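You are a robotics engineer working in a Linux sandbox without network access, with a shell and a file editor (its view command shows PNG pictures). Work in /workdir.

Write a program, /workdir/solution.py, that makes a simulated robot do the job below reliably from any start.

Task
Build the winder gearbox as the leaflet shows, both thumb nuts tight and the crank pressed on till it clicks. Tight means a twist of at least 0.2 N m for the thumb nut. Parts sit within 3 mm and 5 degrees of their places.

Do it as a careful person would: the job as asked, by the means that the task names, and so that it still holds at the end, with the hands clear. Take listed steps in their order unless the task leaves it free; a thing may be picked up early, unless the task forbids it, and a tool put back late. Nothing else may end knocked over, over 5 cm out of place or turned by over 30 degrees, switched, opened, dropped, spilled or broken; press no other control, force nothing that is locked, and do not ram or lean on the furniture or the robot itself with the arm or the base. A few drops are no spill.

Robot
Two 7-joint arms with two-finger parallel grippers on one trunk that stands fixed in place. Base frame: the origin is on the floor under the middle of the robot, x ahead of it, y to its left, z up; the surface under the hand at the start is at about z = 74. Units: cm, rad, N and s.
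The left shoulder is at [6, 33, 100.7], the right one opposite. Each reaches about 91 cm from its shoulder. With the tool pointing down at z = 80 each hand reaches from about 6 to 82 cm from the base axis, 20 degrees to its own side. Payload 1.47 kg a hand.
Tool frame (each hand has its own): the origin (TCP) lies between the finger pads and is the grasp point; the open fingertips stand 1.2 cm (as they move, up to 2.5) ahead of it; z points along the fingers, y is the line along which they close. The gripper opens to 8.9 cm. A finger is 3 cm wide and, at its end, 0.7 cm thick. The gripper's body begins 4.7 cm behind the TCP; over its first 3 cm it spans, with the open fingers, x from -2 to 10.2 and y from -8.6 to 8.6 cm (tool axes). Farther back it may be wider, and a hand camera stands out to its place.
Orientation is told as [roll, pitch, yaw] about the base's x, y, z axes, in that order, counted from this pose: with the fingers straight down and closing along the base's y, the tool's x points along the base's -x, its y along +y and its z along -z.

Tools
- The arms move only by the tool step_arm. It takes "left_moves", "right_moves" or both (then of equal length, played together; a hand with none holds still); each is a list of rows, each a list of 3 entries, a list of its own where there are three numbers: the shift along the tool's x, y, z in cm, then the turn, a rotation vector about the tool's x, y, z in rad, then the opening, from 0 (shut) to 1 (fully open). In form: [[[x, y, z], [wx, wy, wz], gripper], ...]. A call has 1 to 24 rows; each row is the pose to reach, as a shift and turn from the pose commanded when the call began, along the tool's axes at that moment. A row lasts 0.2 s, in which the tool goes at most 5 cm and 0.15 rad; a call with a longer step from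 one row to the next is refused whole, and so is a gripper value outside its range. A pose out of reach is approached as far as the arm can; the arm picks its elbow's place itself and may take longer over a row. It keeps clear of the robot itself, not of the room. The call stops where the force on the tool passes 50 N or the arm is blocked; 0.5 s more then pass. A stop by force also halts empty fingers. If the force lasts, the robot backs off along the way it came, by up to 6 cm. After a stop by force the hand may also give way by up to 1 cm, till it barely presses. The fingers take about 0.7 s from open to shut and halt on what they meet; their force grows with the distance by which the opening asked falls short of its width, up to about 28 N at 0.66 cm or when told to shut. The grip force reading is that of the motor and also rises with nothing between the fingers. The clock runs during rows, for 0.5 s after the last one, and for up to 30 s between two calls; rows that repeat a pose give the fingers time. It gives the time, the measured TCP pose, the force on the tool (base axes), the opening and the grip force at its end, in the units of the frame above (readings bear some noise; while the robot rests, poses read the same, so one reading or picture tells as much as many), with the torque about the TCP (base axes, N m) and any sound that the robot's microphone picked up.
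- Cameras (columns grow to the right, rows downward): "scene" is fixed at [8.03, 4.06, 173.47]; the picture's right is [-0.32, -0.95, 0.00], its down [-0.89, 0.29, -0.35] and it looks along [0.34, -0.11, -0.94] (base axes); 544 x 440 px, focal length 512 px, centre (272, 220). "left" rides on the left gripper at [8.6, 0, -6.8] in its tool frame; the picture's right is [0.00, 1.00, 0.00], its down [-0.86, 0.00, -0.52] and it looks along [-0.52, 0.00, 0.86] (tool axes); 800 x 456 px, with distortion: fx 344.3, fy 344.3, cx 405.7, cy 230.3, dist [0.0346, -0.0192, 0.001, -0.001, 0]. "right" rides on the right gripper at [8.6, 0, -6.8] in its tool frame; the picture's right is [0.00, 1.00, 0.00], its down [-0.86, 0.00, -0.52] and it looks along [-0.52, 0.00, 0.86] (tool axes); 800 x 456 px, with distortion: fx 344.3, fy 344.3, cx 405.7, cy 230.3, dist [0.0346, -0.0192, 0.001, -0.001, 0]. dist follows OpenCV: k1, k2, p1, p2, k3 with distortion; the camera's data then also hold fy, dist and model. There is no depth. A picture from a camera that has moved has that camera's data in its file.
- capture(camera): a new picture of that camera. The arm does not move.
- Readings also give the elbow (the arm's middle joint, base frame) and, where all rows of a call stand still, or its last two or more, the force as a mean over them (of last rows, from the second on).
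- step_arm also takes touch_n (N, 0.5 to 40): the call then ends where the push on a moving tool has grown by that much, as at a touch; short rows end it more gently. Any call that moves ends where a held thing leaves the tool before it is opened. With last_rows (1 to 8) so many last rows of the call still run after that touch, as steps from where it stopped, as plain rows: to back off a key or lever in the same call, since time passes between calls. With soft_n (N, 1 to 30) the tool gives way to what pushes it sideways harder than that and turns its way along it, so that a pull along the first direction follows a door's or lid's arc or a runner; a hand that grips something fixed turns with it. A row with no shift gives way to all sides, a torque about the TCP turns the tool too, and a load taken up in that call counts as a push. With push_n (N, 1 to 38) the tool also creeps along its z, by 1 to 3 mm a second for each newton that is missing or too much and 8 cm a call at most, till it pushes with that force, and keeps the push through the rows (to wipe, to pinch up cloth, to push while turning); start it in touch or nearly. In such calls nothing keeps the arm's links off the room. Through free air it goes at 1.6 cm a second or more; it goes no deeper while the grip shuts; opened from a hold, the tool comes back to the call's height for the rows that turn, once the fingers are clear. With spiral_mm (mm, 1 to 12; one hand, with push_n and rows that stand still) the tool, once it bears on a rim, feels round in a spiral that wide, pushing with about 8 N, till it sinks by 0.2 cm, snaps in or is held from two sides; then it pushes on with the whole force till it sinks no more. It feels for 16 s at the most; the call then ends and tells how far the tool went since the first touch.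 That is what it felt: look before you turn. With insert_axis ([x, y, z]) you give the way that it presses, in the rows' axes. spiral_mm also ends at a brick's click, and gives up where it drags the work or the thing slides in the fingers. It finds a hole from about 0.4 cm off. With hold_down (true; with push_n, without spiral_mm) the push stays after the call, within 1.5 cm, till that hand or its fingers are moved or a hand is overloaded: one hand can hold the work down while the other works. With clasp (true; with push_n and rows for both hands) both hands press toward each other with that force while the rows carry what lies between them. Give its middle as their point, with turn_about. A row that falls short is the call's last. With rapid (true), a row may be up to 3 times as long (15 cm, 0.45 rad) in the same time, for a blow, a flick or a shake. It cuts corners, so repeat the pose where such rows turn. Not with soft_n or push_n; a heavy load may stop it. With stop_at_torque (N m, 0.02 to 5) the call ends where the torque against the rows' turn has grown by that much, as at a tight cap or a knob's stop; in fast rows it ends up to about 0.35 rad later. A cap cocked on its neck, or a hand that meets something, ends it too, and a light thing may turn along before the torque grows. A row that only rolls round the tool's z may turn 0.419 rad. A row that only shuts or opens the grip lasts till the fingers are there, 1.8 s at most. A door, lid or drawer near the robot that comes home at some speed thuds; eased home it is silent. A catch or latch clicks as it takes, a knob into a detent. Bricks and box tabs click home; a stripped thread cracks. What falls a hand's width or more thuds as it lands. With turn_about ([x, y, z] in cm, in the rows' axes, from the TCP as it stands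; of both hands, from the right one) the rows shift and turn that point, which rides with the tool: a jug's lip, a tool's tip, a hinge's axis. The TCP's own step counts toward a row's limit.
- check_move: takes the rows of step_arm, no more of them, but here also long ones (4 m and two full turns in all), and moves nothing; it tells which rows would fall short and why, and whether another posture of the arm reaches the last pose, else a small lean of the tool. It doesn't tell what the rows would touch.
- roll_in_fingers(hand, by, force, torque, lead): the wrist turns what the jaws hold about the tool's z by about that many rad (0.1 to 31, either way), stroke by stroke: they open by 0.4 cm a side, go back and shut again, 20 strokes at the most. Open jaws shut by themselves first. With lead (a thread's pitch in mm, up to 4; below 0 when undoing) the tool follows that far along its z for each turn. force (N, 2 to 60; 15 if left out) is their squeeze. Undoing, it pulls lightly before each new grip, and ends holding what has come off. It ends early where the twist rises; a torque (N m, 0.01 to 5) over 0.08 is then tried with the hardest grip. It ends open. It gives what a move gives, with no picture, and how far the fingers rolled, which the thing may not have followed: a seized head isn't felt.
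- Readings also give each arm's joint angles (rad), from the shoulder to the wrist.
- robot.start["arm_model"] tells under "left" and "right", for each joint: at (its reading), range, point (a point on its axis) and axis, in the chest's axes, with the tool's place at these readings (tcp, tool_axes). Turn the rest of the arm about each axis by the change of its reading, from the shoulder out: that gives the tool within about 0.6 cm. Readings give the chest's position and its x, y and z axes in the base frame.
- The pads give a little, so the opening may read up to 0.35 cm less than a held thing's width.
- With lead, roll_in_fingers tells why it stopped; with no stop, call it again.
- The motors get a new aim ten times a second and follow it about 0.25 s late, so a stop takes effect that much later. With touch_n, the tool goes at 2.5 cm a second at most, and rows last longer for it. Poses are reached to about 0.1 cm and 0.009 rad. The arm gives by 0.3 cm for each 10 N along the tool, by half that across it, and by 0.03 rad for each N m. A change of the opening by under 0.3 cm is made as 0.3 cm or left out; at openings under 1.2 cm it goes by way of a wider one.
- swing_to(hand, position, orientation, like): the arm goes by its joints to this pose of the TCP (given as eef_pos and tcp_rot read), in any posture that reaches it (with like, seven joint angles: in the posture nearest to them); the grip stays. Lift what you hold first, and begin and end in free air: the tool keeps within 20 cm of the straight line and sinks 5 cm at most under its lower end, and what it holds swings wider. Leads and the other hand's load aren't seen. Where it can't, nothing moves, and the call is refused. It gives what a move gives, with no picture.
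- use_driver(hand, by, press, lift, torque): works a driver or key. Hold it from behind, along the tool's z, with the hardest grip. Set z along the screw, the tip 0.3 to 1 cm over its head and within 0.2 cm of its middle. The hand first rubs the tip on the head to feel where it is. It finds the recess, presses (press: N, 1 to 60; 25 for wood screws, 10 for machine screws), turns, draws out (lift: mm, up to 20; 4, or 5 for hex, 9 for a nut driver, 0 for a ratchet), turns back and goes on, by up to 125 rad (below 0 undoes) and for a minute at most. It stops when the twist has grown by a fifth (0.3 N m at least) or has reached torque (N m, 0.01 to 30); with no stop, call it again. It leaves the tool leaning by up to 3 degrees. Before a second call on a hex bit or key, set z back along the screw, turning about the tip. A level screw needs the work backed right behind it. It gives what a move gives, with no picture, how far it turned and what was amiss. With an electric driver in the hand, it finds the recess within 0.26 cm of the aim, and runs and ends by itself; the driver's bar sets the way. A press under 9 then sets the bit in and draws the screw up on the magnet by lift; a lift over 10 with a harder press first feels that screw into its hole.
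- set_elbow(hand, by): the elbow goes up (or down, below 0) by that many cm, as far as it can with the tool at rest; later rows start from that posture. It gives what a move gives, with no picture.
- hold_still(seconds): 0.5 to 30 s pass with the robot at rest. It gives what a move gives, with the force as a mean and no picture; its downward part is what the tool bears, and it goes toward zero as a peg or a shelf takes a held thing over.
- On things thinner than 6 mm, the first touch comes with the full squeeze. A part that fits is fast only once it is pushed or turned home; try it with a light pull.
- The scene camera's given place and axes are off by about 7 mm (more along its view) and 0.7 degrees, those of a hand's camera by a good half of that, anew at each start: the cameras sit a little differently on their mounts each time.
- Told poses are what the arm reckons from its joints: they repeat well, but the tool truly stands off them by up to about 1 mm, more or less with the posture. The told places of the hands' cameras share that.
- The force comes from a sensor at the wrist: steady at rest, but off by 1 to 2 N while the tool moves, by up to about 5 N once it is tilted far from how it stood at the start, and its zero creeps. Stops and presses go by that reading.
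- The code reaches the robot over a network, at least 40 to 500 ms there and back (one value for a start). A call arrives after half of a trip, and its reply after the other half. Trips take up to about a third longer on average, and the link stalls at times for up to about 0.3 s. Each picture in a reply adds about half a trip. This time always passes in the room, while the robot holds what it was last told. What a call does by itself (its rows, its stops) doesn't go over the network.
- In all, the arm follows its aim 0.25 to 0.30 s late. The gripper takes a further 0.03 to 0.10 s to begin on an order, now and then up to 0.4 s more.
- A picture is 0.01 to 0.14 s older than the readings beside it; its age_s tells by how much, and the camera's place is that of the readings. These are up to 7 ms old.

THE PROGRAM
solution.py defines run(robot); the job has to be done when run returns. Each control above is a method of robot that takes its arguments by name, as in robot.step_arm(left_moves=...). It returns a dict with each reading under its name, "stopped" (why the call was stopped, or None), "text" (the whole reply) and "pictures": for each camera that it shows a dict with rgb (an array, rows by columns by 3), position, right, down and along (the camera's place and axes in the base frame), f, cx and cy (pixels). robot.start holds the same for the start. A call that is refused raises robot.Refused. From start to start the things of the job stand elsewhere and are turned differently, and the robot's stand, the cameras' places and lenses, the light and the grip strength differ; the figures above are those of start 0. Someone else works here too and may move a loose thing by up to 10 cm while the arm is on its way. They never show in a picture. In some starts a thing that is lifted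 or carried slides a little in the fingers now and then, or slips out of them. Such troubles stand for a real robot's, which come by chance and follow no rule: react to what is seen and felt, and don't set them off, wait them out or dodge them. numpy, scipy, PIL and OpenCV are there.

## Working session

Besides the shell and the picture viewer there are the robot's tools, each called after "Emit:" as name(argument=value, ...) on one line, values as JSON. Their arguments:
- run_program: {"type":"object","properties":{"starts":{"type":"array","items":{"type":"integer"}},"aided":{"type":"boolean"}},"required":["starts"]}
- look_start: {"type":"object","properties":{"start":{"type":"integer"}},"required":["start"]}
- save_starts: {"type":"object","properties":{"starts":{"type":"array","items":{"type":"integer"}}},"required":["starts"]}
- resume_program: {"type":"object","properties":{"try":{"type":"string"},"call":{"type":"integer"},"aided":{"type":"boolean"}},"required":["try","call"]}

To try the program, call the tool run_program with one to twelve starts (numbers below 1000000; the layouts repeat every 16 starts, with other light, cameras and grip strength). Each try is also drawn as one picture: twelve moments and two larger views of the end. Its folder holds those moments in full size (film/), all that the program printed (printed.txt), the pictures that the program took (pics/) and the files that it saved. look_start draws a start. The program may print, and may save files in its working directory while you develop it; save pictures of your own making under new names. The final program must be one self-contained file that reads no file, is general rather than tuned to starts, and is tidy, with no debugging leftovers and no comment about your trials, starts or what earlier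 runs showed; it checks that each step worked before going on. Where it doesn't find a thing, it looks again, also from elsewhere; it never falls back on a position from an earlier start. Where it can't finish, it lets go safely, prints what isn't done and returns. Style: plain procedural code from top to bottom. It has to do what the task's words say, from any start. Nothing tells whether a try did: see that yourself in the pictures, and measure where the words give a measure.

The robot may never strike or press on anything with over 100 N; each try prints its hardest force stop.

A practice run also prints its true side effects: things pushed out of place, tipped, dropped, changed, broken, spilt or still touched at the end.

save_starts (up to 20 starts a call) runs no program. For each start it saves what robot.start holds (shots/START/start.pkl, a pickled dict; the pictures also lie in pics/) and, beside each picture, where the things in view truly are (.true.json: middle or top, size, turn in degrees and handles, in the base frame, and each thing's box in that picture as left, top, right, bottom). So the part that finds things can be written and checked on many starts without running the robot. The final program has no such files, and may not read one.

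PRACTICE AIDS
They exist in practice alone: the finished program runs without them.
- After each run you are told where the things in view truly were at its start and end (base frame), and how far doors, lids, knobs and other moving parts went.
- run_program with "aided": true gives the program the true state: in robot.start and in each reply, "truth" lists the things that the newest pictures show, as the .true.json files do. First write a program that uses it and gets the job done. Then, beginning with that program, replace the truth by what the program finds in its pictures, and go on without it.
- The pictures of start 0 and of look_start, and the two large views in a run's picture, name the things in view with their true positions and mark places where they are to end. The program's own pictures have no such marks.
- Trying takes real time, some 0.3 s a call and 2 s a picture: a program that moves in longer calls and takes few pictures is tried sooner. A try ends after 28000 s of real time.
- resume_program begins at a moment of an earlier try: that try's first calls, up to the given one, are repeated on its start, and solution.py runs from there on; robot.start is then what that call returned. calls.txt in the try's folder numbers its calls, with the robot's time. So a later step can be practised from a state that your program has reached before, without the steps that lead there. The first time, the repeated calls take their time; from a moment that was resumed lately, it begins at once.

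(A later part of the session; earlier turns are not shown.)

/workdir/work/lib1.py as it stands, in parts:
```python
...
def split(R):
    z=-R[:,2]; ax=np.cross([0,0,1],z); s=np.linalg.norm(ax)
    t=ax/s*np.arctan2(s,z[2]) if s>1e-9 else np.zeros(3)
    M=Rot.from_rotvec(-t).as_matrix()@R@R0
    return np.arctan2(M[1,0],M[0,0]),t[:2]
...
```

View /workdir/work/leaf0.png

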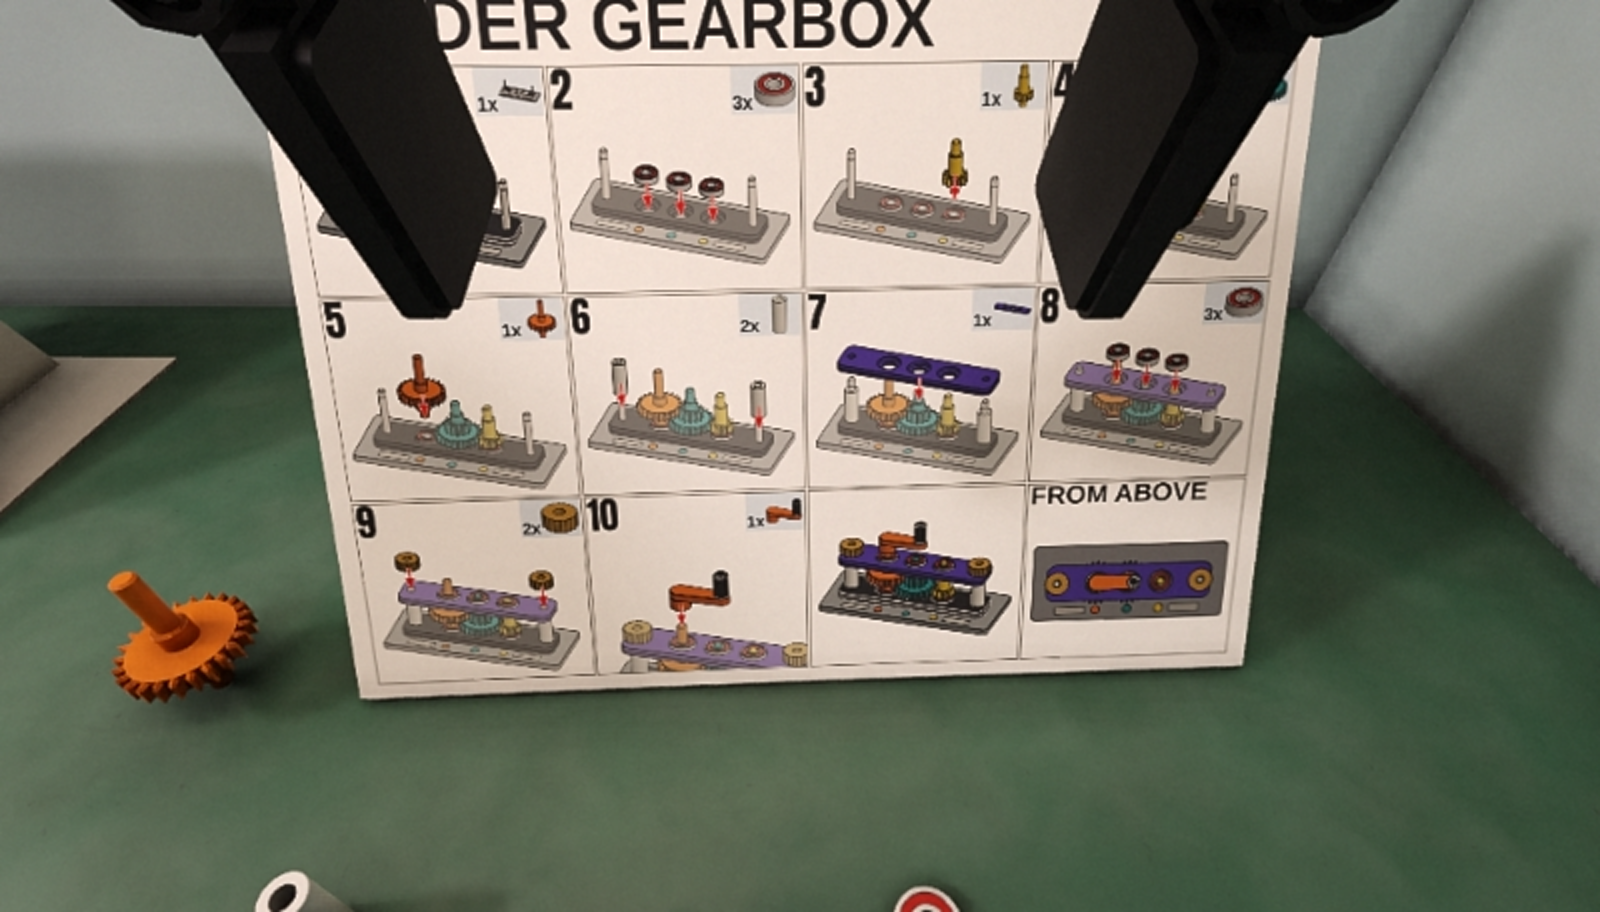

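Emit:
run_program(starts=[112,113,114,115,208,225,242,259,310,327,346,365])

```text
start 112: the program ran to its end; ended at 1251 s after 496 calls; force stops 0; side effects: none; picture: runs/039_start112/film.png
truly, at the start (base frame, cm): crank gear middle [67.8, 23.0, 77.9], turned 9.0 degrees; double gear middle [48.2, 28.7, 77.0], turned 162.0 degrees; spool pinion middle [47.5, 18.3, 77.3], turned -5.0 degrees; ball bearing middle [32.3, -27.7, 74.4], turned 153.0 degrees; ball bearing middle [38.7, -14.9, 74.4], turned 76.0 degrees; ball bearing middle [32.0, -36.5, 74.4], turned 152.0 degrees; ball bearing middle [45.0, -31.0, 74.4], turned 55.0 degrees; ball bearing middle [52.0, -26.3, 74.4], turned -136.0 degrees; ball bearing middle [57.5, -9.4, 74.4], turned -51.0 degrees; bearing plate middle [37.5, 11.9, 74.4], turned -92.0 degrees; spacer tube middle [37.5, -6.1, 76.0], turned 173.0 degrees; spacer tube middle [57.5, 12.7, 76.0], turned 134.0 degrees; thumb nut middle [28.1, -6.1, 74.6], turned -164.0 degrees; thumb nut middle [47.9, -43.2, 74.6], turned -137.0 degrees; crank middle [32.7, 27.9, 74.9], turned -94.0 degrees; gear holder middle [47.3, 16.4, 74.7], turned -87.0 degrees
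truly, at the end (base frame, cm): crank gear middle [48.5, -3.4, 79.3], turned -157.0 degrees; double gear middle [48.5, -7.0, 78.3], turned 164.0 degrees; spool pinion middle [48.5, -10.7, 78.3], turned 34.0 degrees; ball bearing middle [48.5, -10.6, 80.8], turned 75.0 degrees; ball bearing middle [48.5, -7.0, 75.9], turned 133.0 degrees; ball bearing middle [48.5, -7.0, 80.8], turned -177.0 degrees; ball bearing middle [48.5, -3.4, 80.8], turned -75.0 degrees; ball bearing middle [48.5, -3.4, 75.9], turned -153.0 degrees; ball bearing middle [48.5, -10.7, 75.9], turned -98.0 degrees; bearing plate middle [48.5, -7.0, 80.4], turned -90.0 degrees; spacer tube middle [48.5, -15.2, 78.0], turned -53.0 degrees; thumb nut middle [48.5, -15.2, 81.5], turned 66.0 degrees; thumb nut middle [48.5, 1.2, 81.5], turned -58.0 degrees; crank middle [48.5, -5.4, 84.3], turned -90.0 degrees; brown mailer right inner wall middle [39.5, 44.8, 74.1], turned to 0.0 degrees (shut 90.0, open 0.0); red bracket middle [44.0, 36.2, 75.0], turned -98.0 degrees
truly, parts that move: brown mailer right inner wall turns from 90 (shut) to 0 (open) degrees: 0 at the start, 0 to 0 on the way, 0 at the end
Trouble: the bearing is not where it was.
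Trouble: the bearing has slipped out of the fingers.
Trouble: the bearing has slipped out of the fingers.
The gearbox is built: both thumb nuts are tight and the crank has clicked.

start 113: the program ran to its end; ended at 997 s after 419 calls; force stops 0; side effects: none; picture: runs/039_start113/film.png
truly, at the start (base frame, cm): crank gear middle [65.0, 17.5, 77.9], turned -100.0 degrees; double gear middle [62.1, 9.5, 77.4], turned -85.0 degrees; spool pinion middle [74.2, 16.7, 77.0], turned -128.0 degrees; ball bearing middle [45.7, -17.9, 74.4], turned 39.0 degrees; ball bearing middle [70.8, -26.0, 74.4], turned -157.0 degrees; ball bearing middle [52.4, -37.7, 74.4], turned 42.0 degrees; ball bearing middle [48.5, -30.1, 74.4], turned 154.0 degrees; ball bearing middle [50.0, -23.6, 74.4], turned 113.0 degrees; ball bearing middle [44.3, -38.8, 74.4], turned 11.0 degrees; bearing plate middle [47.7, 10.0, 74.4], turned -91.0 degrees; spacer tube middle [37.2, -11.1, 76.0], turned 61.0 degrees; spacer tube middle [67.5, -2.8, 76.0], turned -121.0 degrees; thumb nut middle [38.3, -20.3, 74.6], turned -43.0 degrees; thumb nut middle [62.4, -47.0, 74.6], turned -131.0 degrees; crank middle [46.8, -6.4, 74.9], turned -98.0 degrees; gear holder middle [58.2, 16.9, 74.7], turned -85.0 degrees
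truly, at the end (base frame, cm): crank gear middle [58.5, -8.4, 79.3], turned 101.0 degrees; double gear middle [58.5, -11.9, 78.3], turned -53.0 degrees; spool pinion middle [58.5, -15.6, 78.3], turned -14.0 degrees; ball bearing middle [58.5, -15.6, 75.9], turned 15.0 degrees; ball bearing middle [58.5, -8.4, 75.9], turned 15.0 degrees; ball bearing middle [58.5, -11.9, 80.8], turned 55.0 degrees; ball bearing middle [58.5, -15.6, 80.8], turned -44.0 degrees; ball bearing middle [58.6, -8.3, 80.8], turned -165.0 degrees; bearing plate middle [58.5, -11.9, 80.4], turned -90.0 degrees; spacer tube middle [58.5, -3.7, 78.0], turned -164.0 degrees; spacer tube middle [58.5, -20.2, 78.0], turned 29.0 degrees; thumb nut middle [58.5, -20.2, 81.5], turned -158.0 degrees; thumb nut middle [58.5, -3.8, 81.5], turned -23.0 degrees; crank middle [58.5, -10.4, 84.3], turned -91.0 degrees; brown mailer right front ear middle [40.6, 46.8, 74.1], turned to -0.0 degrees (shut 90.0, open 0.0); brown mailer right inner wall middle [49.5, 39.9, 74.1], turned to 0.0 degrees (shut 90.0, open 0.0)
truly, parts that move: brown mailer right front ear turns from 90 (shut) to 0 (open) degrees: -0 at the start, -0 to -0 on the way, -0 at the end; brown mailer right inner wall turns from 90 (shut) to 0 (open) degrees: 0 at the start, 0 to 0 on the way, 0 at the end
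The gearbox is built: both thumb nuts are tight and the crank has clicked.

start 114: the program ran to its end; ended at 1176 s after 447 calls; force stops 0; side effects: none; picture: runs/039_start114/film.png
truly, at the start (base frame, cm): crank gear middle [67.2, -0.9, 77.9], turned 98.0 degrees; double gear middle [39.1, -11.6, 77.0], turned -70.0 degrees; spool pinion middle [77.5, 14.6, 77.0], turned 176.0 degrees; ball bearing middle [71.8, -43.0, 74.4], turned 95.0 degrees; ball bearing middle [59.4, -53.5, 74.4], turned -38.0 degrees; ball bearing middle [56.8, -43.1, 74.4], turned 177.0 degrees; ball bearing middle [48.0, -54.1, 74.4], turned 16.0 degrees; ball bearing middle [46.7, -42.0, 74.4], turned -45.0 degrees; ball bearing middle [66.7, -23.2, 74.4], turned -157.0 degrees; bearing plate middle [48.7, 3.5, 74.4], turned -90.0 degrees; spacer tube middle [67.8, -17.2, 76.0], turned -149.0 degrees; spacer tube middle [69.3, 14.0, 76.0], turned -86.0 degrees; thumb nut middle [38.2, -22.5, 74.6], turned 168.0 degrees; thumb nut middle [55.4, -35.6, 74.6], turned -93.0 degrees; crank middle [40.8, -2.2, 74.9], turned 53.0 degrees; gear holder middle [59.2, 7.9, 74.7], turned -90.0 degrees
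truly, at the end (base frame, cm): crank gear middle [58.3, -13.4, 79.3], turned -95.0 degrees; double gear middle [58.3, -17.0, 78.3], turned -113.0 degrees; spool pinion middle [58.3, -20.6, 78.3], turned -136.0 degrees; ball bearing middle [58.3, -20.6, 80.8], turned -74.0 degrees; ball bearing middle [58.3, -17.0, 80.8], turned -39.0 degrees; ball bearing middle [58.4, -13.4, 80.8], turned -28.0 degrees; ball bearing middle [58.4, -13.4, 75.9], turned 148.0 degrees; ball bearing middle [58.3, -20.6, 75.9], turned 131.0 degrees; bearing plate middle [58.3, -17.0, 80.4], turned -91.0 degrees; spacer tube middle [58.2, -25.2, 78.0], turned 15.0 degrees; spacer tube middle [58.4, -8.8, 78.0], turned 108.0 degrees; thumb nut middle [58.4, -8.8, 81.5], turned -98.0 degrees; thumb nut middle [58.3, -25.2, 81.5], turned 72.0 degrees; crank middle [58.3, -15.4, 84.3], turned -91.0 degrees; brown mailer right inner wall middle [49.5, 34.9, 74.1], turned to 0.0 degrees (shut 90.0, open 0.0); gearbox base middle [58.3, -17.0, 77.8], turned -91.0 degrees
truly, parts that move: brown mailer right front ear turns from 90 (shut) to 0 (open) degrees: -0 at the start, -0 to -0 on the way, -0 at the end; brown mailer right inner wall turns from 90 (shut) to 0 (open) degrees: 0 at the start, 0 to 0 on the way, 0 at the end
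The gearbox is built: both thumb nuts are tight and the crank has clicked.

start 115: the program ran to its end; ended at 1007 s after 421 calls; force stops 0; side effects: none; picture: runs/039_start115/film.png
truly, at the start (base frame, cm): crank gear middle [55.7, 22.0, 78.2], turned 23.0 degrees; double gear middle [47.2, -10.1, 77.0], turned -170.0 degrees; spool pinion middle [44.7, 23.0, 77.0], turned -168.0 degrees; ball bearing middle [50.3, -23.5, 74.4], turned -36.0 degrees; ball bearing middle [63.0, -21.3, 74.4], turned 175.0 degrees; ball bearing middle [55.4, -34.5, 74.4], turned 64.0 degrees; ball bearing middle [43.7, -22.4, 74.4], turned -2.0 degrees; ball bearing middle [73.8, -34.3, 74.4], turned -84.0 degrees; ball bearing middle [60.8, -32.7, 74.4], turned 64.0 degrees; bearing plate middle [44.4, 9.3, 74.4], turned -78.0 degrees; spacer tube middle [72.7, 20.9, 76.0], turned -50.0 degrees; spacer tube middle [59.3, 34.1, 76.0], turned 82.0 degrees; thumb nut middle [71.6, -5.7, 74.6], turned 51.0 degrees; thumb nut middle [45.8, -33.3, 74.6], turned -127.0 degrees; crank middle [45.9, 30.7, 74.9], turned -91.0 degrees; gearbox base middle [58.5, -7.0, 77.8], turned -90.0 degrees
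truly, at the end (base frame, cm): crank gear middle [58.5, -3.6, 79.3], turned -142.0 degrees; double gear middle [58.5, -7.2, 78.3], turned 162.0 degrees; spool pinion middle [58.5, -10.8, 78.3], turned 36.0 degrees; ball bearing middle [58.5, -7.2, 75.9], turned -39.0 degrees; ball bearing middle [58.4, -10.8, 75.9], turned 165.0 degrees; ball bearing middle [58.5, -7.2, 80.8], turned 76.0 degrees; ball bearing middle [58.5, -3.6, 75.9], turned -123.0 degrees; ball bearing middle [58.5, -3.6, 80.8], turned 105.0 degrees; ball bearing middle [58.4, -10.8, 80.8], turned -103.0 degrees; bearing plate middle [58.5, -7.2, 80.4], turned 90.0 degrees; spacer tube middle [58.4, -15.4, 78.0], turned 24.0 degrees; spacer tube middle [58.5, 1.0, 78.0], turned -98.0 degrees; thumb nut middle [58.4, -15.4, 81.5], turned -173.0 degrees; thumb nut middle [58.6, 1.0, 81.5], turned 4.0 degrees; crank middle [58.5, -5.7, 84.3], turned -90.0 degrees; brown mailer right front ear middle [40.6, 51.8, 74.1], turned to -0.0 degrees (shut 90.0, open 0.0)
truly, parts that move: brown mailer right front ear turns from 90 (shut) to 0 (open) degrees: -0 at the start, -0 to -0 on the way, -0 at the end; brown mailer right inner wall turns from 90 (shut) to 0 (open) degrees: 0 at the start, 0 to 0 on the way, 0 at the end
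Trouble: the thumb nut is not where it was.
The gearbox is built: both thumb nuts are tight and the crank has clicked.

start 208: the program ran to its end; ended at 1113 s after 503 calls; force stops 0; side effects: none; picture: runs/039_start208/film.png
truly, at the start (base frame, cm): crank gear middle [67.8, 23.0, 77.9], turned 9.0 degrees; double gear middle [48.2, 28.7, 77.0], turned 162.0 degrees; spool pinion middle [47.5, 18.3, 77.3], turned -5.0 degrees; ball bearing middle [32.3, -27.7, 74.4], turned 153.0 degrees; ball bearing middle [38.7, -14.9, 74.4], turned 76.0 degrees; ball bearing middle [32.0, -36.5, 74.4], turned 152.0 degrees; ball bearing middle [45.0, -31.0, 74.4], turned 55.0 degrees; ball bearing middle [52.0, -26.3, 74.4], turned -136.0 degrees; ball bearing middle [57.5, -9.4, 74.4], turned -51.0 degrees; bearing plate middle [37.5, 11.9, 74.4], turned -92.0 degrees; spacer tube middle [37.5, -6.1, 76.0], turned 173.0 degrees; spacer tube middle [57.5, 12.7, 76.0], turned 134.0 degrees; thumb nut middle [28.1, -6.1, 74.6], turned -164.0 degrees; thumb nut middle [47.9, -43.2, 74.6], turned -137.0 degrees; crank middle [32.7, 27.9, 74.9], turned -94.0 degrees; gear holder middle [47.3, 16.4, 74.7], turned -87.0 degrees
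truly, at the end (base frame, cm): crank gear middle [48.6, -3.4, 79.3], turned 13.0 degrees; double gear middle [48.6, -7.0, 78.3], turned -179.0 degrees; spool pinion middle [48.7, -10.6, 78.3], turned 34.0 degrees; ball bearing middle [48.6, -10.6, 80.8], turned -25.0 degrees; ball bearing middle [48.5, -7.0, 75.9], turned -43.0 degrees; ball bearing middle [48.6, -7.0, 80.8], turned -180.0 degrees; ball bearing middle [48.6, -3.4, 80.8], turned -68.0 degrees; ball bearing middle [48.6, -3.4, 75.9], turned -167.0 degrees; ball bearing middle [48.6, -10.6, 75.9], turned 75.0 degrees; bearing plate middle [48.6, -7.0, 80.4], turned -90.0 degrees; spacer tube middle [48.6, -15.2, 78.0], turned -52.0 degrees; spacer tube middle [48.6, 1.2, 78.0], turned -16.0 degrees; thumb nut middle [48.6, -15.2, 81.5], turned 67.0 degrees; thumb nut middle [48.6, 1.2, 81.5], turned -29.0 degrees; crank middle [48.6, -5.4, 84.3], turned -90.0 degrees; brown mailer right inner wall middle [39.5, 44.8, 74.1], turned to 0.0 degrees (shut 90.0, open 0.0)
truly, parts that move: brown mailer right inner wall turns from 90 (shut) to 0 (open) degrees: 0 at the start, 0 to 0 on the way, 0 at the end
Trouble: the bearing has slipped out of the fingers.
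Trouble: the bearing has slipped out of the fingers.
Trouble: the double gear is not where it was.
Trouble: the thumb nut has slipped out of the fingers.
The gearbox is built: both thumb nuts are tight and the crank has clicked.

start 225: the program ran to its end; ended at 894 s after 411 calls; force stops 0; side effects: none; picture: runs/039_start225/film.png
truly, at the start (base frame, cm): crank gear middle [65.0, 17.5, 77.9], turned -100.0 degrees; double gear middle [62.1, 9.5, 77.4], turned -85.0 degrees; spool pinion middle [74.2, 16.7, 77.0], turned -128.0 degrees; ball bearing middle [45.7, -17.9, 74.4], turned 39.0 degrees; ball bearing middle [70.8, -26.0, 74.4], turned -157.0 degrees; ball bearing middle [52.4, -37.7, 74.4], turned 42.0 degrees; ball bearing middle [48.5, -30.1, 74.4], turned 154.0 degrees; ball bearing middle [50.0, -23.6, 74.4], turned 113.0 degrees; ball bearing middle [44.3, -38.8, 74.4], turned 11.0 degrees; bearing plate middle [47.7, 10.0, 74.4], turned -91.0 degrees; spacer tube middle [37.2, -11.1, 76.0], turned 61.0 degrees; spacer tube middle [67.5, -2.8, 76.0], turned -121.0 degrees; thumb nut middle [38.3, -20.3, 74.6], turned -43.0 degrees; thumb nut middle [62.4, -47.0, 74.6], turned -131.0 degrees; crank middle [46.8, -6.4, 74.9], turned -98.0 degrees; gear holder middle [58.2, 16.9, 74.7], turned -85.0 degrees
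truly, at the end (base frame, cm): crank gear middle [58.6, -8.5, 79.3], turned 97.0 degrees; double gear middle [58.5, -12.0, 78.3], turned -48.0 degrees; spool pinion middle [58.6, -15.7, 78.3], turned -78.0 degrees; ball bearing middle [58.6, -15.6, 75.9], turned 15.0 degrees; ball bearing middle [58.6, -8.4, 75.9], turned 15.0 degrees; ball bearing middle [58.6, -12.0, 80.8], turned 54.0 degrees; ball bearing middle [58.6, -15.7, 80.8], turned -45.0 degrees; ball bearing middle [58.6, -8.4, 80.8], turned -165.0 degrees; bearing plate middle [58.6, -12.0, 80.4], turned -90.0 degrees; spacer tube middle [58.6, -3.8, 78.0], turned -166.0 degrees; spacer tube middle [58.6, -20.3, 78.0], turned 28.0 degrees; thumb nut middle [58.6, -20.2, 81.5], turned -154.0 degrees; thumb nut middle [58.6, -3.8, 81.5], turned -21.0 degrees; crank middle [58.6, -10.5, 84.3], turned -90.0 degrees; brown mailer right inner wall middle [49.5, 39.9, 74.1], turned to 0.0 degrees (shut 90.0, open 0.0); red bracket middle [54.0, 31.2, 75.0], turned -98.0 degrees
truly, parts that move: brown mailer right front ear turns from 90 (shut) to 0 (open) degrees: -0 at the start, -0 to -0 on the way, -0 at the end; brown mailer right inner wall turns from 90 (shut) to 0 (open) degrees: 0 at the start, 0 to 0 on the way, 0 at the end
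The gearbox is built: both thumb nuts are tight and the crank has clicked.

start 242: the program ran to its end; ended at 1090 s after 473 calls; force stops 0; side effects: none; picture: runs/039_start242/film.png
truly, at the start (base frame, cm): crank gear middle [67.2, -0.9, 77.9], turned 98.0 degrees; double gear middle [39.1, -11.7, 77.0], turned -70.0 degrees; spool pinion middle [77.5, 14.6, 77.0], turned 176.0 degrees; ball bearing middle [71.8, -43.0, 74.4], turned 95.0 degrees; ball bearing middle [59.4, -53.5, 74.4], turned -38.0 degrees; ball bearing middle [56.8, -43.2, 74.4], turned 177.0 degrees; ball bearing middle [47.9, -54.1, 74.4], turned 16.0 degrees; ball bearing middle [46.7, -42.1, 74.4], turned -46.0 degrees; ball bearing middle [66.7, -23.2, 74.4], turned -157.0 degrees; bearing plate middle [48.7, 3.4, 74.4], turned -90.0 degrees; spacer tube middle [67.8, -17.2, 76.0], turned -149.0 degrees; spacer tube middle [69.3, 14.0, 76.0], turned -86.0 degrees; thumb nut middle [38.2, -22.5, 74.6], turned 168.0 degrees; thumb nut middle [55.4, -35.6, 74.6], turned -93.0 degrees; crank middle [40.8, -2.2, 74.9], turned 53.0 degrees; gear holder middle [59.3, 7.9, 74.7], turned -90.0 degrees
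truly, at the end (base frame, cm): crank gear middle [58.6, -13.4, 79.3], turned -94.0 degrees; double gear middle [58.6, -17.0, 78.3], turned -113.0 degrees; spool pinion middle [58.6, -20.6, 78.3], turned -132.0 degrees; ball bearing middle [58.6, -13.4, 75.9], turned 96.0 degrees; ball bearing middle [58.6, -17.0, 80.8], turned -39.0 degrees; ball bearing middle [58.6, -20.6, 80.8], turned 45.0 degrees; ball bearing middle [58.6, -13.4, 80.8], turned -25.0 degrees; ball bearing middle [58.6, -20.6, 75.9], turned 133.0 degrees; bearing plate middle [58.6, -17.0, 80.4], turned -90.0 degrees; spacer tube middle [58.6, -25.2, 78.0], turned 17.0 degrees; spacer tube middle [58.6, -8.8, 78.0], turned 108.0 degrees; thumb nut middle [58.6, -8.8, 81.5], turned 68.0 degrees; thumb nut middle [58.6, -25.2, 81.5], turned 75.0 degrees; crank middle [58.6, -15.4, 84.3], turned -90.0 degrees; brown mailer right inner wall middle [49.5, 34.8, 74.1], turned to 0.0 degrees (shut 90.0, open 0.0); red bracket middle [54.0, 26.2, 75.0], turned -98.0 degrees
truly, parts that move: brown mailer right outer wall turns from 90 (shut) to 0 (open) degrees: 0 at the start, 0 to 0 on the way, 0 at the end; brown mailer right front ear turns from 90 (shut) to 0 (open) degrees: -0 at the start, -0 to -0 on the way, -0 at the end; brown mailer right inner wall turns from 90 (shut) to 0 (open) degrees: 0 at the start, 0 to 0 on the way, 0 at the end
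Trouble: the bearing is not where it was.
The gearbox is built: both thumb nuts are tight and the crank has clicked.

start 259: the program ran to its end; ended at 1115 s after 454 calls; force stops 0; side effects: none; picture: runs/039_start259/film.png
truly, at the start (base frame, cm): crank gear middle [55.7, 22.0, 78.2], turned 23.0 degrees; double gear middle [47.2, -10.1, 77.0], turned -170.0 degrees; spool pinion middle [44.7, 23.0, 77.0], turned -168.0 degrees; ball bearing middle [50.3, -23.5, 74.4], turned -36.0 degrees; ball bearing middle [63.0, -21.3, 74.4], turned 175.0 degrees; ball bearing middle [55.4, -34.5, 74.4], turned 64.0 degrees; ball bearing middle [43.7, -22.4, 74.4], turned -2.0 degrees; ball bearing middle [73.8, -34.3, 74.4], turned -84.0 degrees; ball bearing middle [60.8, -32.7, 74.4], turned 64.0 degrees; bearing plate middle [44.4, 9.3, 74.4], turned -78.0 degrees; spacer tube middle [72.7, 20.9, 76.0], turned -50.0 degrees; spacer tube middle [59.3, 34.1, 76.0], turned 82.0 degrees; thumb nut middle [71.6, -5.7, 74.6], turned 51.0 degrees; thumb nut middle [45.8, -33.3, 74.6], turned -127.0 degrees; crank middle [45.9, 30.7, 74.9], turned -91.0 degrees; gear holder middle [60.2, 15.8, 74.7], turned -88.0 degrees
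truly, at the end (base frame, cm): crank gear middle [58.6, -3.4, 79.3], turned -141.0 degrees; double gear middle [58.6, -7.0, 78.3], turned 161.0 degrees; spool pinion middle [58.5, -10.6, 78.3], turned 36.0 degrees; ball bearing middle [58.5, -10.6, 75.9], turned 165.0 degrees; ball bearing middle [58.6, -7.0, 80.8], turned 76.0 degrees; ball bearing middle [58.6, -3.3, 75.9], turned -121.0 degrees; ball bearing middle [58.6, -3.4, 80.8], turned 106.0 degrees; ball bearing middle [58.5, -10.6, 80.8], turned -104.0 degrees; bearing plate middle [58.6, -7.0, 80.4], turned -90.0 degrees; spacer tube middle [58.5, -15.2, 78.0], turned 81.0 degrees; spacer tube middle [58.6, 1.2, 78.0], turned -99.0 degrees; thumb nut middle [58.5, -15.2, 81.5], turned 128.0 degrees; thumb nut middle [58.6, 1.2, 81.5], turned 132.0 degrees; crank middle [58.6, -5.5, 84.3], turned -90.0 degrees; red bracket middle [54.0, 36.2, 75.0], turned -98.0 degrees; blue pulley middle [62.5, 43.2, 75.0], turned -90.0 degrees
truly, parts that move: brown mailer right front ear turns from 90 (shut) to 0 (open) degrees: -0 at the start, -0 to -0 on the way, -0 at the end; brown mailer right inner wall turns from 90 (shut) to 0 (open) degrees: 0 at the start, 0 to 0 on the way, 0 at the end
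The gearbox is built: both thumb nuts are tight and the crank has clicked.

start 310: the program ran to its end; ended at 1146 s after 660 calls; force stops 0; side effects: none; picture: runs/039_start310/film.png
truly, at the start (base frame, cm): crank gear middle [66.5, 11.5, 78.2], turned -142.0 degrees; double gear middle [54.3, 21.6, 77.0], turned -13.0 degrees; spool pinion middle [88.9, 18.1, 77.0], turned -157.0 degrees; ball bearing middle [64.9, -34.5, 74.4], turned -46.0 degrees; ball bearing middle [58.1, -36.4, 74.4], turned 11.0 degrees; ball bearing middle [76.7, -39.7, 74.4], turned -104.0 degrees; ball bearing middle [58.1, 2.2, 74.4], turned -178.0 degrees; ball bearing middle [79.8, -5.3, 74.4], turned 157.0 degrees; ball bearing middle [79.8, -24.0, 74.4], turned 28.0 degrees; bearing plate middle [51.8, -13.1, 74.4], turned 125.0 degrees; spacer tube middle [52.3, 1.4, 76.0], turned -48.0 degrees; spacer tube middle [66.6, 30.9, 76.0], turned -179.0 degrees; thumb nut middle [61.9, -26.6, 74.6], turned -167.0 degrees; thumb nut middle [79.4, -15.9, 74.6], turned -9.0 degrees; crank middle [54.8, 12.2, 74.9], turned 147.0 degrees
truly, at the end (base frame, cm): crank gear middle [68.5, -3.4, 79.2], turned 175.0 degrees; double gear middle [68.5, -7.0, 78.3], turned -82.0 degrees; spool pinion middle [68.5, -10.6, 78.4], turned -106.0 degrees; ball bearing middle [68.5, -3.4, 75.9], turned -161.0 degrees; ball bearing middle [68.5, -7.0, 80.8], turned -135.0 degrees; ball bearing middle [68.4, -10.6, 75.9], turned 135.0 degrees; ball bearing middle [82.1, -5.0, 74.4], turned 164.0 degrees; ball bearing middle [68.5, -10.6, 80.8], turned -106.0 degrees; bearing plate middle [68.5, -7.0, 80.4], turned 90.0 degrees; spacer tube middle [68.5,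 -15.2, 78.0], turned 102.0 degrees; spacer tube middle [68.5, 1.2, 78.0], turned 0.0 degrees; thumb nut middle [61.9, -26.6, 74.6], turned -167.0 degrees; thumb nut middle [79.4, -15.9, 74.6], turned -9.0 degrees; crank middle [54.8, 12.2, 74.9], turned 147.0 degrees; brown mailer right front ear middle [50.6, 51.8, 74.1], turned to -0.0 degrees (shut 90.0, open 0.0); brown mailer right inner wall middle [59.5, 44.9, 74.1], turned to 0.0 degrees (shut 90.0, open 0.0)
truly, parts that move: brown mailer right front ear turns from 90 (shut) to 0 (open) degrees: -0 at the start, -0 to -0 on the way, -0 at the end; brown mailer right inner wall turns from 90 (shut) to 0 (open) degrees: 0 at the start, 0 to 0 on the way, 0 at the end
Trouble: the plate is not where it was.
Trouble: the fingers met 0.0 cm where the bearing has 2.6.
Trouble: the fingers met 0.0 cm where the bearing has 2.6.
Trouble: the fingers met 0.0 cm where the bearing has 2.6.
Trouble: the fingers met 0.0 cm where the bearing has 2.6.
Trouble: the fingers met something at the bearing.
Trouble: no bearing is to be had.
Trouble: no bearing is to be had.
Trouble: no bearing is to be had.
Trouble: no bearing is to be had.
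Trouble: no bearing is to be had.
Trouble: no bearing is to be had.
Trouble: no bearing is to be had.
Trouble: no bearing is to be had.
Trouble: the bearing is not where it was.
Trouble: no bearing is to be had.
Trouble: the bearing is not where it was.
Not fitted: bearing, thumb nut, thumb nut, crank.

start 327: the program ran to its end; ended at 570 s after 322 calls; force stops 0; side effects: none; picture: runs/039_start327/film.png
truly, at the start (base frame, cm): crank gear middle [76.3, 16.9, 78.2], turned 136.0 degrees; double gear middle [53.7, -8.3, 77.0], turned -172.0 degrees; spool pinion middle [78.8, -5.6, 77.0], turned 74.0 degrees; ball bearing middle [63.9, -29.2, 74.4], turned 156.0 degrees; ball bearing middle [89.2, -37.8, 74.4], turned -65.0 degrees; ball bearing middle [60.4, -3.9, 74.4], turned -88.0 degrees; ball bearing middle [70.6, -28.9, 74.4], turned -172.0 degrees; ball bearing middle [65.7, -46.1, 74.4], turned -73.0 degrees; ball bearing middle [79.4, -11.4, 74.4], turned 44.0 degrees; bearing plate middle [56.4, 18.3, 74.4], turned -129.0 degrees; spacer tube middle [57.0, -27.8, 76.0], turned 21.0 degrees; spacer tube middle [68.8, 13.1, 76.3], turned 155.0 degrees; thumb nut middle [72.1, -47.2, 74.6], turned 169.0 degrees; thumb nut middle [72.1, -34.1, 74.6], turned 95.0 degrees; crank middle [53.4, 4.2, 74.9], turned 63.0 degrees; red bracket middle [64.0, 31.2, 75.0], turned -98.0 degrees
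truly, at the end (base frame, cm): crank gear middle [52.6, -17.9, 76.1], turned -61.0 degrees; double gear middle [68.6, -12.0, 78.3], turned 173.0 degrees; spool pinion middle [68.5, -15.6, 78.3], turned -81.0 degrees; ball bearing middle [68.5, -8.3, 75.9], turned -22.0 degrees; ball bearing middle [89.2, -37.8, 74.4], turned -65.0 degrees; ball bearing middle [68.5, -15.6, 75.9], turned -165.0 degrees; ball bearing middle [65.7, -46.1, 74.4], turned -73.0 degrees; ball bearing middle [79.4, -11.4, 74.4], turned 44.0 degrees; bearing plate middle [56.4, 18.3, 74.4], turned -129.0 degrees; spacer tube middle [57.0, -27.8, 76.0], turned 21.0 degrees; spacer tube middle [68.8, 13.1, 76.3], turned 155.0 degrees; thumb nut middle [72.1, -47.2, 74.6], turned 169.0 degrees; thumb nut middle [72.1, -34.1, 74.6], turned 95.0 degrees; crank middle [53.4, 4.2, 74.9], turned 63.0 degrees; brown mailer right inner wall middle [59.5, 39.8, 74.1], turned to 0.0 degrees (shut 90.0, open 0.0); brown mailer right wall top middle [59.5, 43.0, 74.1], turned to 0.0 degrees (shut 90.0, open 0.0)
truly, parts that move: brown mailer right front ear turns from 90 (shut) to 0 (open) degrees: -0 at the start, -0 to -0 on the way, -0 at the end; brown mailer right inner wall turns from 90 (shut) to 0 (open) degrees: 0 at the start, 0 to 0 on the way, 0 at the end; brown mailer right wall top turns from 90 (shut) to 0 (open) degrees: 0 at the start, 0 to 0 on the way, 0 at the end
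Trouble: the crank gear is not where it was.
Trouble: the crank gear does not sit in the fingers as it should.
Trouble: the crank gear does not sit in the fingers as it should.
Trouble: the crank gear does not sit in the fingers as it should.
Trouble: the crank gear does not sit in the fingers as it should.
Trouble: the crank gear does not sit in the fingers as it should.
Trouble: the crank gear does not sit in the fingers as it should.
Trouble: the crank gear does not sit in the fingers as it should.
Trouble: the crank gear does not sit in the fingers as it should.
Trouble: the crank gear does not sit in the fingers as it should.
Trouble: the crank gear does not sit in the fingers as it should.
Trouble: the crank gear does not sit in the fingers as it should.
Not fitted: crank gear, spacer, spacer, plate, bearing, bearing, bearing, thumb nut, thumb nut, crank.

start 346: the program ran to its end; ended at 1110 s after 438 calls; force stops 0; side effects: none; picture: runs/039_start346/film.png
truly, at the start (base frame, cm): crank gear middle [38.9, -10.6, 77.9], turned 113.0 degrees; double gear middle [72.7, 20.0, 77.0], turned 35.0 degrees; spool pinion middle [64.7, 32.6, 77.0], turned -71.0 degrees; ball bearing middle [74.8, -34.0, 74.4], turned 9.0 degrees; ball bearing middle [38.7, -33.2, 74.4], turned 154.0 degrees; ball bearing middle [68.0, -34.1, 74.4], turned -160.0 degrees; ball bearing middle [61.7, 2.7, 74.4], turned 162.0 degrees; ball bearing middle [58.8, -39.2, 74.4], turned -123.0 degrees; ball bearing middle [57.7, -26.3, 74.4], turned 141.0 degrees; bearing plate middle [38.8, 24.1, 74.4], turned -46.0 degrees; spacer tube middle [66.4, 20.8, 76.0], turned 49.0 degrees; spacer tube middle [34.3, 0.3, 76.0], turned 153.0 degrees; thumb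 nut middle [63.1, -9.8, 74.6], turned 150.0 degrees; thumb nut middle [47.1, -22.9, 74.6], turned 64.0 degrees; crank middle [53.7, 22.6, 75.2], turned -108.0 degrees; gear holder middle [54.5, 18.8, 74.7], turned -87.0 degrees
truly, at the end (base frame, cm): crank gear middle [53.5, -3.4, 79.3], turned -8.0 degrees; double gear middle [53.5, -6.9, 78.3], turned 45.0 degrees; spool pinion middle [53.5, -10.6, 78.3], turned -62.0 degrees; ball bearing middle [53.5, -3.4, 80.8], turned 45.0 degrees; ball bearing middle [53.5, -3.3, 75.9], turned 2.0 degrees; ball bearing middle [53.5, -10.6, 80.8], turned 17.0 degrees; ball bearing middle [53.5, -10.6, 75.9], turned 86.0 degrees; ball bearing middle [53.5, -6.9, 80.8], turned -97.0 degrees; bearing plate middle [53.5, -6.9, 80.4], turned 90.0 degrees; spacer tube middle [53.5, 1.2, 78.0], turned -116.0 degrees; spacer tube middle [53.4, -15.2, 78.0], turned 18.0 degrees; thumb nut middle [53.4, -15.2, 81.5], turned 6.0 degrees; thumb nut middle [53.5, 1.2, 81.5], turned -90.0 degrees; crank middle [53.5, -5.4, 84.3], turned -90.0 degrees; brown mailer right inner wall middle [44.5, 44.8, 74.1], turned to 0.0 degrees (shut 90.0, open 0.0); red bracket middle [49.0, 36.2, 75.0], turned -98.0 degrees
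truly, parts that move: brown mailer right inner wall turns from 90 (shut) to 0 (open) degrees: 0 at the start, 0 to 0 on the way, 0 at the end; brown mailer right front ear turns from 90 (shut) to 0 (open) degrees: -0 at the start, -0 to -0 on the way, -0 at the end
Trouble: the fingers met something at the crank.
The gearbox is built: both thumb nuts are tight and the crank has clicked.

start 365: the program ran to its end; ended at 1048 s after 423 calls; force stops 0; side effects: none; picture: runs/039_start365/film.png
truly, at the start (base frame, cm): crank gear middle [36.6, -9.0, 77.9], turned -35.0 degrees; double gear middle [73.2, 13.5, 77.0], turned -24.0 degrees; spool pinion middle [41.8, 23.6, 75.1], turned -144.0 degrees; ball bearing middle [55.0, -30.0, 74.4], turned 56.0 degrees; ball bearing middle [63.8, -34.0, 74.4], turned -172.0 degrees; ball bearing middle [50.4, -41.3, 74.4], turned -119.0 degrees; ball bearing middle [45.8, -34.3, 74.4], turned 44.0 degrees; ball bearing middle [44.3, -7.9, 74.4], turned -111.0 degrees; ball bearing middle [73.6, -42.3, 74.4], turned 71.0 degrees; bearing plate middle [37.9, 15.8, 74.4], turned -90.0 degrees; spacer tube middle [39.5, 0.4, 76.0], turned -155.0 degrees; spacer tube middle [43.4, 16.4, 76.0], turned -130.0 degrees; thumb nut middle [41.6, -18.7, 74.6], turned -150.0 degrees; thumb nut middle [33.4, -24.0, 74.6], turned -92.0 degrees; crank middle [70.0, 26.6, 74.9], turned 139.0 degrees; gear holder middle [54.3, 14.1, 74.7], turned -91.0 degrees
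truly, at the end (base frame, cm): crank gear middle [53.4, -8.5, 79.3], turned -154.0 degrees; double gear middle [53.5, -12.1, 78.3], turned -20.0 degrees; spool pinion middle [53.4, -15.7, 78.3], turned -142.0 degrees; ball bearing middle [53.4, -15.7, 80.8], turned 48.0 degrees; ball bearing middle [53.4, -12.1, 80.8], turned -105.0 degrees; ball bearing middle [53.4, -8.5, 75.9], turned -137.0 degrees; ball bearing middle [53.4, -15.7, 75.9], turned -159.0 degrees; ball bearing middle [53.4, -8.5, 80.8], turned -97.0 degrees; bearing plate middle [53.4, -12.1, 80.4], turned -90.0 degrees; spacer tube middle [53.4, -20.2, 78.0], turned -20.0 degrees; spacer tube middle [53.4, -3.9, 78.0], turned 80.0 degrees; thumb nut middle [53.4, -20.3, 81.5], turned -10.0 degrees; thumb nut middle [53.4, -3.9, 81.5], turned 152.0 degrees; crank middle [53.4, -10.5, 84.3], turned -90.0 degrees; brown mailer right inner wall middle [44.5, 39.8, 74.1], turned to 0.0 degrees (shut 90.0, open 0.0); brown mailer right wall top middle [44.5, 43.0, 74.1], turned to 0.0 degrees (shut 90.0, open 0.0)
truly, parts that move: brown mailer right inner wall turns from 90 (shut) to 0 (open) degrees: 0 at the start, 0 to 0 on the way, 0 at the end; brown mailer right wall top turns from 90 (shut) to 0 (open) degrees: 0 at the start, 0 to 0 on the way, 0 at the end; brown mailer right front ear turns from 90 (shut) to 0 (open) degrees: -0 at the start, -0 to -0 on the way, -0 at the end
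Trouble: the bearing is not where it was.
The gearbox is built: both thumb nuts are tight and the crank has clicked.
```

```bash
cd /workdir; ls runs/039_start327/pics | grep png | tr '\n' ' '; echo; ls runs/039_start310/pics | grep png | tr '\n' ' '; cat work/dev.py; cat work/t5.py
```

```text
000_left.png 000_right.png 000_scene.png 005_right.png 009_right.png 012_right.png 014_right.png 018_left.png 020_left.png 024_left.png 027_left.png 029_left.png 032_left.png 034_left.png 037_left.png 041_right.png 043_right.png 046_right.png 048_right.png 052_right.png 054_right.png 062_right.png 078_right.png 080_right.png 087_right.png 102_right.png 105_right.png 113_right.png 128_right.png 130_right.png 138_right.png 148_right.png 150_right.png 157_right.png 173_right.png 175_right.png 181_right.png 199_left.png 201_left.png 204_left.png 206_left.png 208_left.png 212_left.png 214_left.png 219_left.png 223_left.png 226_left.png 229_left.png 239_left.png 241_left.png 246_left.png 249_left.png 252_left.png 255_left.png 264_left.png 267_left.png 272_left.png 275_left.png 277_left.png 281_left.png 290_left.png 292_left.png 298_left.png 301_left.png 303_left.png 306_left.png 316_left.png 318_left.png 323_left.png 326_left.png 328_left.png 332_left.png 341_left.png 343_left.png 348_left.png 352_left.png 356_left.png 
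000_left.png 000_right.png 000_scene.png 005_right.png 009_right.png 012_right.png 014_right.png 018_left.png 020_left.png 024_left.png 027_left.png 029_left.png 032_left.png 034_left.png 037_left.png 041_right.png 043_right.png 046_right.png 048_right.png 052_right.png 054_right.png 061_right.png 078_right.png 080_right.png 087_right.png 103_right.png 105_right.png 113_right.png 129_left.png 131_left.png 140_left.png 153_right.png 155_right.png 162_right.png 179_left.png 181_left.png 189_left.png 201_right.png 203_right.png 209_right.png 228_left.png 230_left.png 238_left.png 250_right.png 252_right.png 258_right.png 276_right.png 278_right.png 285_right.png 296_left.png 298_left.png 304_left.png 316_right.png 318_right.png 322_right.png 324_right.png 326_right.png 329_right.png 331_right.png 337_right.png 352_right.png 354_right.png 364_right.png 366_right.png 375_right.png 378_right.png 387_right.png 389_right.png 399_right.png 401_right.png 408_right.png 417_right.png 419_right.png 426_right.png 439_right.png 441_right.png 449_right.png 458_right.png 460_right.png 466_right.png 480_right.png 482_right.png 488_right.png 490_right.png 492_right.png 494_right.png 496_right.png 498_right.png 500_right.png 502_right.png 505_right.png 507_right.png 510_right.png 512_right.png 514_right.png 516_right.png 518_right.png 520_right.png 522_right.png 524_right.png 527_left.png 529_left.png 531_left.png 535_right.png 537_right.png 539_right.png 541_right.png 544_right.png 546_right.png 548_right.png 551_left.png 553_left.png 556_left.png 558_left.png 562_right.png 564_right.png 566_right.png 568_right.png 570_right.png 572_right.png 575_left.png 577_left.png 579_left.png 582_right.png 584_right.png 586_right.png 589_right.png 592_right.png 594_right.png 596_right.png 599_left.png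 601_left.png 604_left.png 606_left.png 609_right.png 611_right.png 613_right.png 616_right.png 618_right.png 621_right.png 623_right.png 626_left.png 628_left.png 630_left.png 633_right.png 635_right.png 637_right.png 639_right.png 642_right.png 644_right.png 646_right.png 649_left.png 652_left.png 655_left.png 657_left.png 661_right.png 663_right.png 666_right.png 669_left.png 671_left.png 673_left.png 677_right.png 680_right.png 683_right.png 685_right.png 688_right.png 690_right.png 692_right.png 695_left.png 697_left.png 700_left.png 702_left.png 705_right.png 707_right.png 709_right.png 712_right.png import glob,pickle,json,time
for _f in sorted(glob.glob('/workdir/src/*.py')): exec(compile(open(_f).read(),_f,'exec'),globals())
np.set_printoptions(precision=3,suppress=True,linewidth=200)
def corr(c): return frame(c[:3],turn(c[3:]))
def pkl_view(f,hand,c):
    d=pickle.load(open(f,'rb')); l=d['last']
    tool=frame(l[hand+'_eef_pos'],Rotation.from_euler('xyz',l[hand+'_tcp_rot']).as_matrix()@FINGERS_DOWN)
    return make_view(d['pic'],corr(c),1,tool,l[hand+'_grip_width'])
def overlay(view,items,size=260,zoom=3,centre=None,blockers=()):
    hid=hidden_mask(view,blockers); ms=[match_outline(view,k,T,hid,2)+[T] for k,T in items]
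    if centre is None: 
        k,T=items[0]; centre=project(view,apply(T,np.vstack(PIECES[k]).mean(0) if k in PIECES else np.zeros(3)))
    o=np.array(centre)-size/2
    M=np.array([[zoom,0,-o[0]*zoom],[0,zoom,-o[1]*zoom]])
    im=cv2.warpAffine((view['rgb'][:,:,::-1]**0.8*255).astype(np.uint8),M,(int(size*zoom),int(size*zoom)),flags=cv2.INTER_CUBIC)
    for pts,n,e,f,T in ms:
        px=project(view,apply(T,pts)); ok=f&(np.abs(((px-e)*n).sum(1))<1)
        for p,k in zip(px,ok): cv2.circle(im,tuple(((p-o)*zoom*8).astype(int)),6,(0,255,0) if k else (255,0,255),-1,cv2.LINE_AA,3)
    return im
def grid(ims,cols,name='/workdir/work/m.png'):
    ims=list(ims)
    while len(ims)%cols: ims.append(ims[0]*0)
    cv2.imwrite(name,np.vstack([np.hstack(ims[k:k+cols]) for k in range(0,len(ims),cols)]))
def survey_views(d):
    return {h:[make_view(p,np.eye(4),1,T,w) for hh,p,T,w in pickle.load(open(d+'/survey.pkl','rb')) if hh==h] for h in HANDS}
NAMES={'ball bearing':'bearing','spacer tube':'spacer','bearing plate':'plate'}
def truth(n):
    out=[]
    for f in glob.glob(f'/workdir/shots/{n%16}/pics/*.true.json'):
        d=json.load(open(f))
        for t in (d if isinstance(d,list) else d['things']):
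            k=NAMES.get(t['name'],t['name'])
            if 'centre' in t and not any(k==o[0] and np.linalg.norm(o[1]-t['centre'])<0.3 for o in out): out.append((k,np.array(t['centre']),t.get('tilt'),t.get('yaw')))
    return out
def box_centre(k,T):
    P=np.vstack(BULK[k]); return apply(T,(P.min(0)+P.max(0))/2)
def load_view(d,k,C=None,B=None):
    hand,p,c,b,T,w=pickle.load(open(f'{d}/v{k:03d}.pkl','rb')); p['rgb']=cv2.imdecode(p['rgb'],1)
    v=make_view(p,c if C is None else C[hand],b if B is None else B[hand],T,w); v['hand']=hand; v['id']=k; return v
def load_ck(d,name):
    s,calls,nv=pickle.load(open(f'{d}/ck_{name}.pkl','rb')); state.update(s); return nv
def all_views(d):
    n=load_ck(d,'survey'); return [load_view(d,k,state['correction'],state['balance']) for k in range(1,n+1)]
exec(open('/workdir/work/dev.py').read())
import sys
def raw(run,k):
    v=load_view('/workdir/runs/'+run,k); im=(v['rgb'][:,:,::-1].clip(0,1)**0.8*255).astype(np.uint8); im=cv2.resize(im,(600,342)); cv2.putText(im,run+' '+str(k),(2,14),0,0.5,(0,255,255)); return im
a=sys.argv[1:]; grid([raw(a[i],int(a[i+1])) for i in range(0,len(a),2)],2)
```

View /workdir/runs/039_start327/film.png

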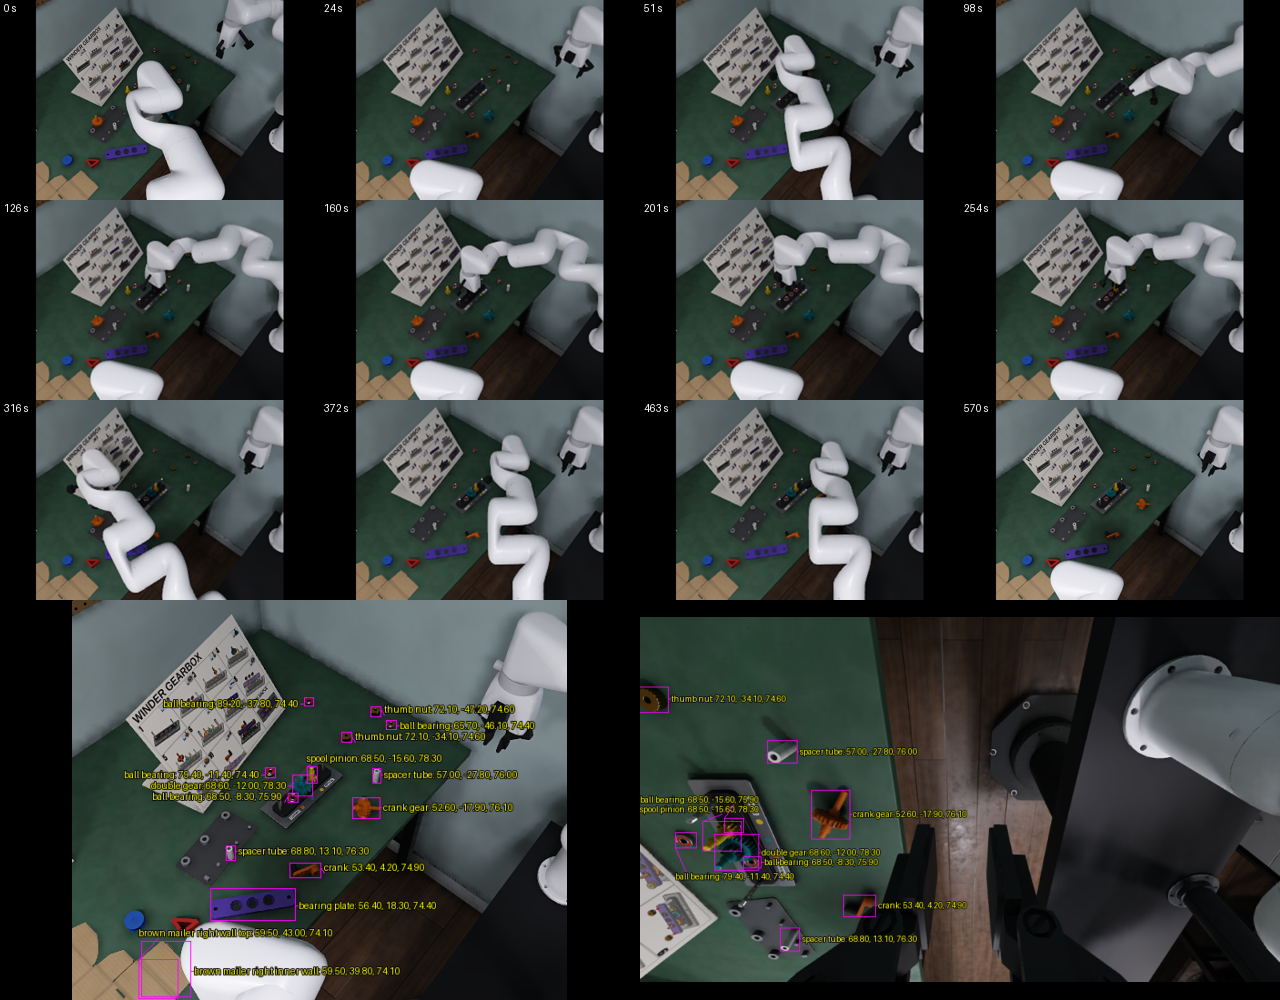

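```bash
cd /workdir; cat > work/p.py <<'EOF'
import sys,cv2,numpy as np,glob
d='/workdir/runs/'+sys.argv[1]+'/pics/'; ims=[]
for k in sys.argv[2:]:
    f=[x for x in glob.glob(d+'%03d_*.png'%int(k))][0]; im=cv2.resize(cv2.imread(f),(640,365),interpolation=cv2.INTER_AREA); cv2.putText(im,f.split('/')[-1],(2,14),0,0.5,(0,255,255)); ims.append(im)
while len(ims)%2: ims.append(ims[0]*0)
cv2.imwrite('/workdir/work/m.png',np.vstack([np.hstack(ims[k:k+2]) for k in range(0,len(ims),2)]))
EOF
python work/p.py 039_start327 199 201 212 214 219 239 241 246; cp work/m.png work/m2.png; python work/p.py 039_start310 439 441 458 460 480 482 488 490
```

```text
(no output)
```

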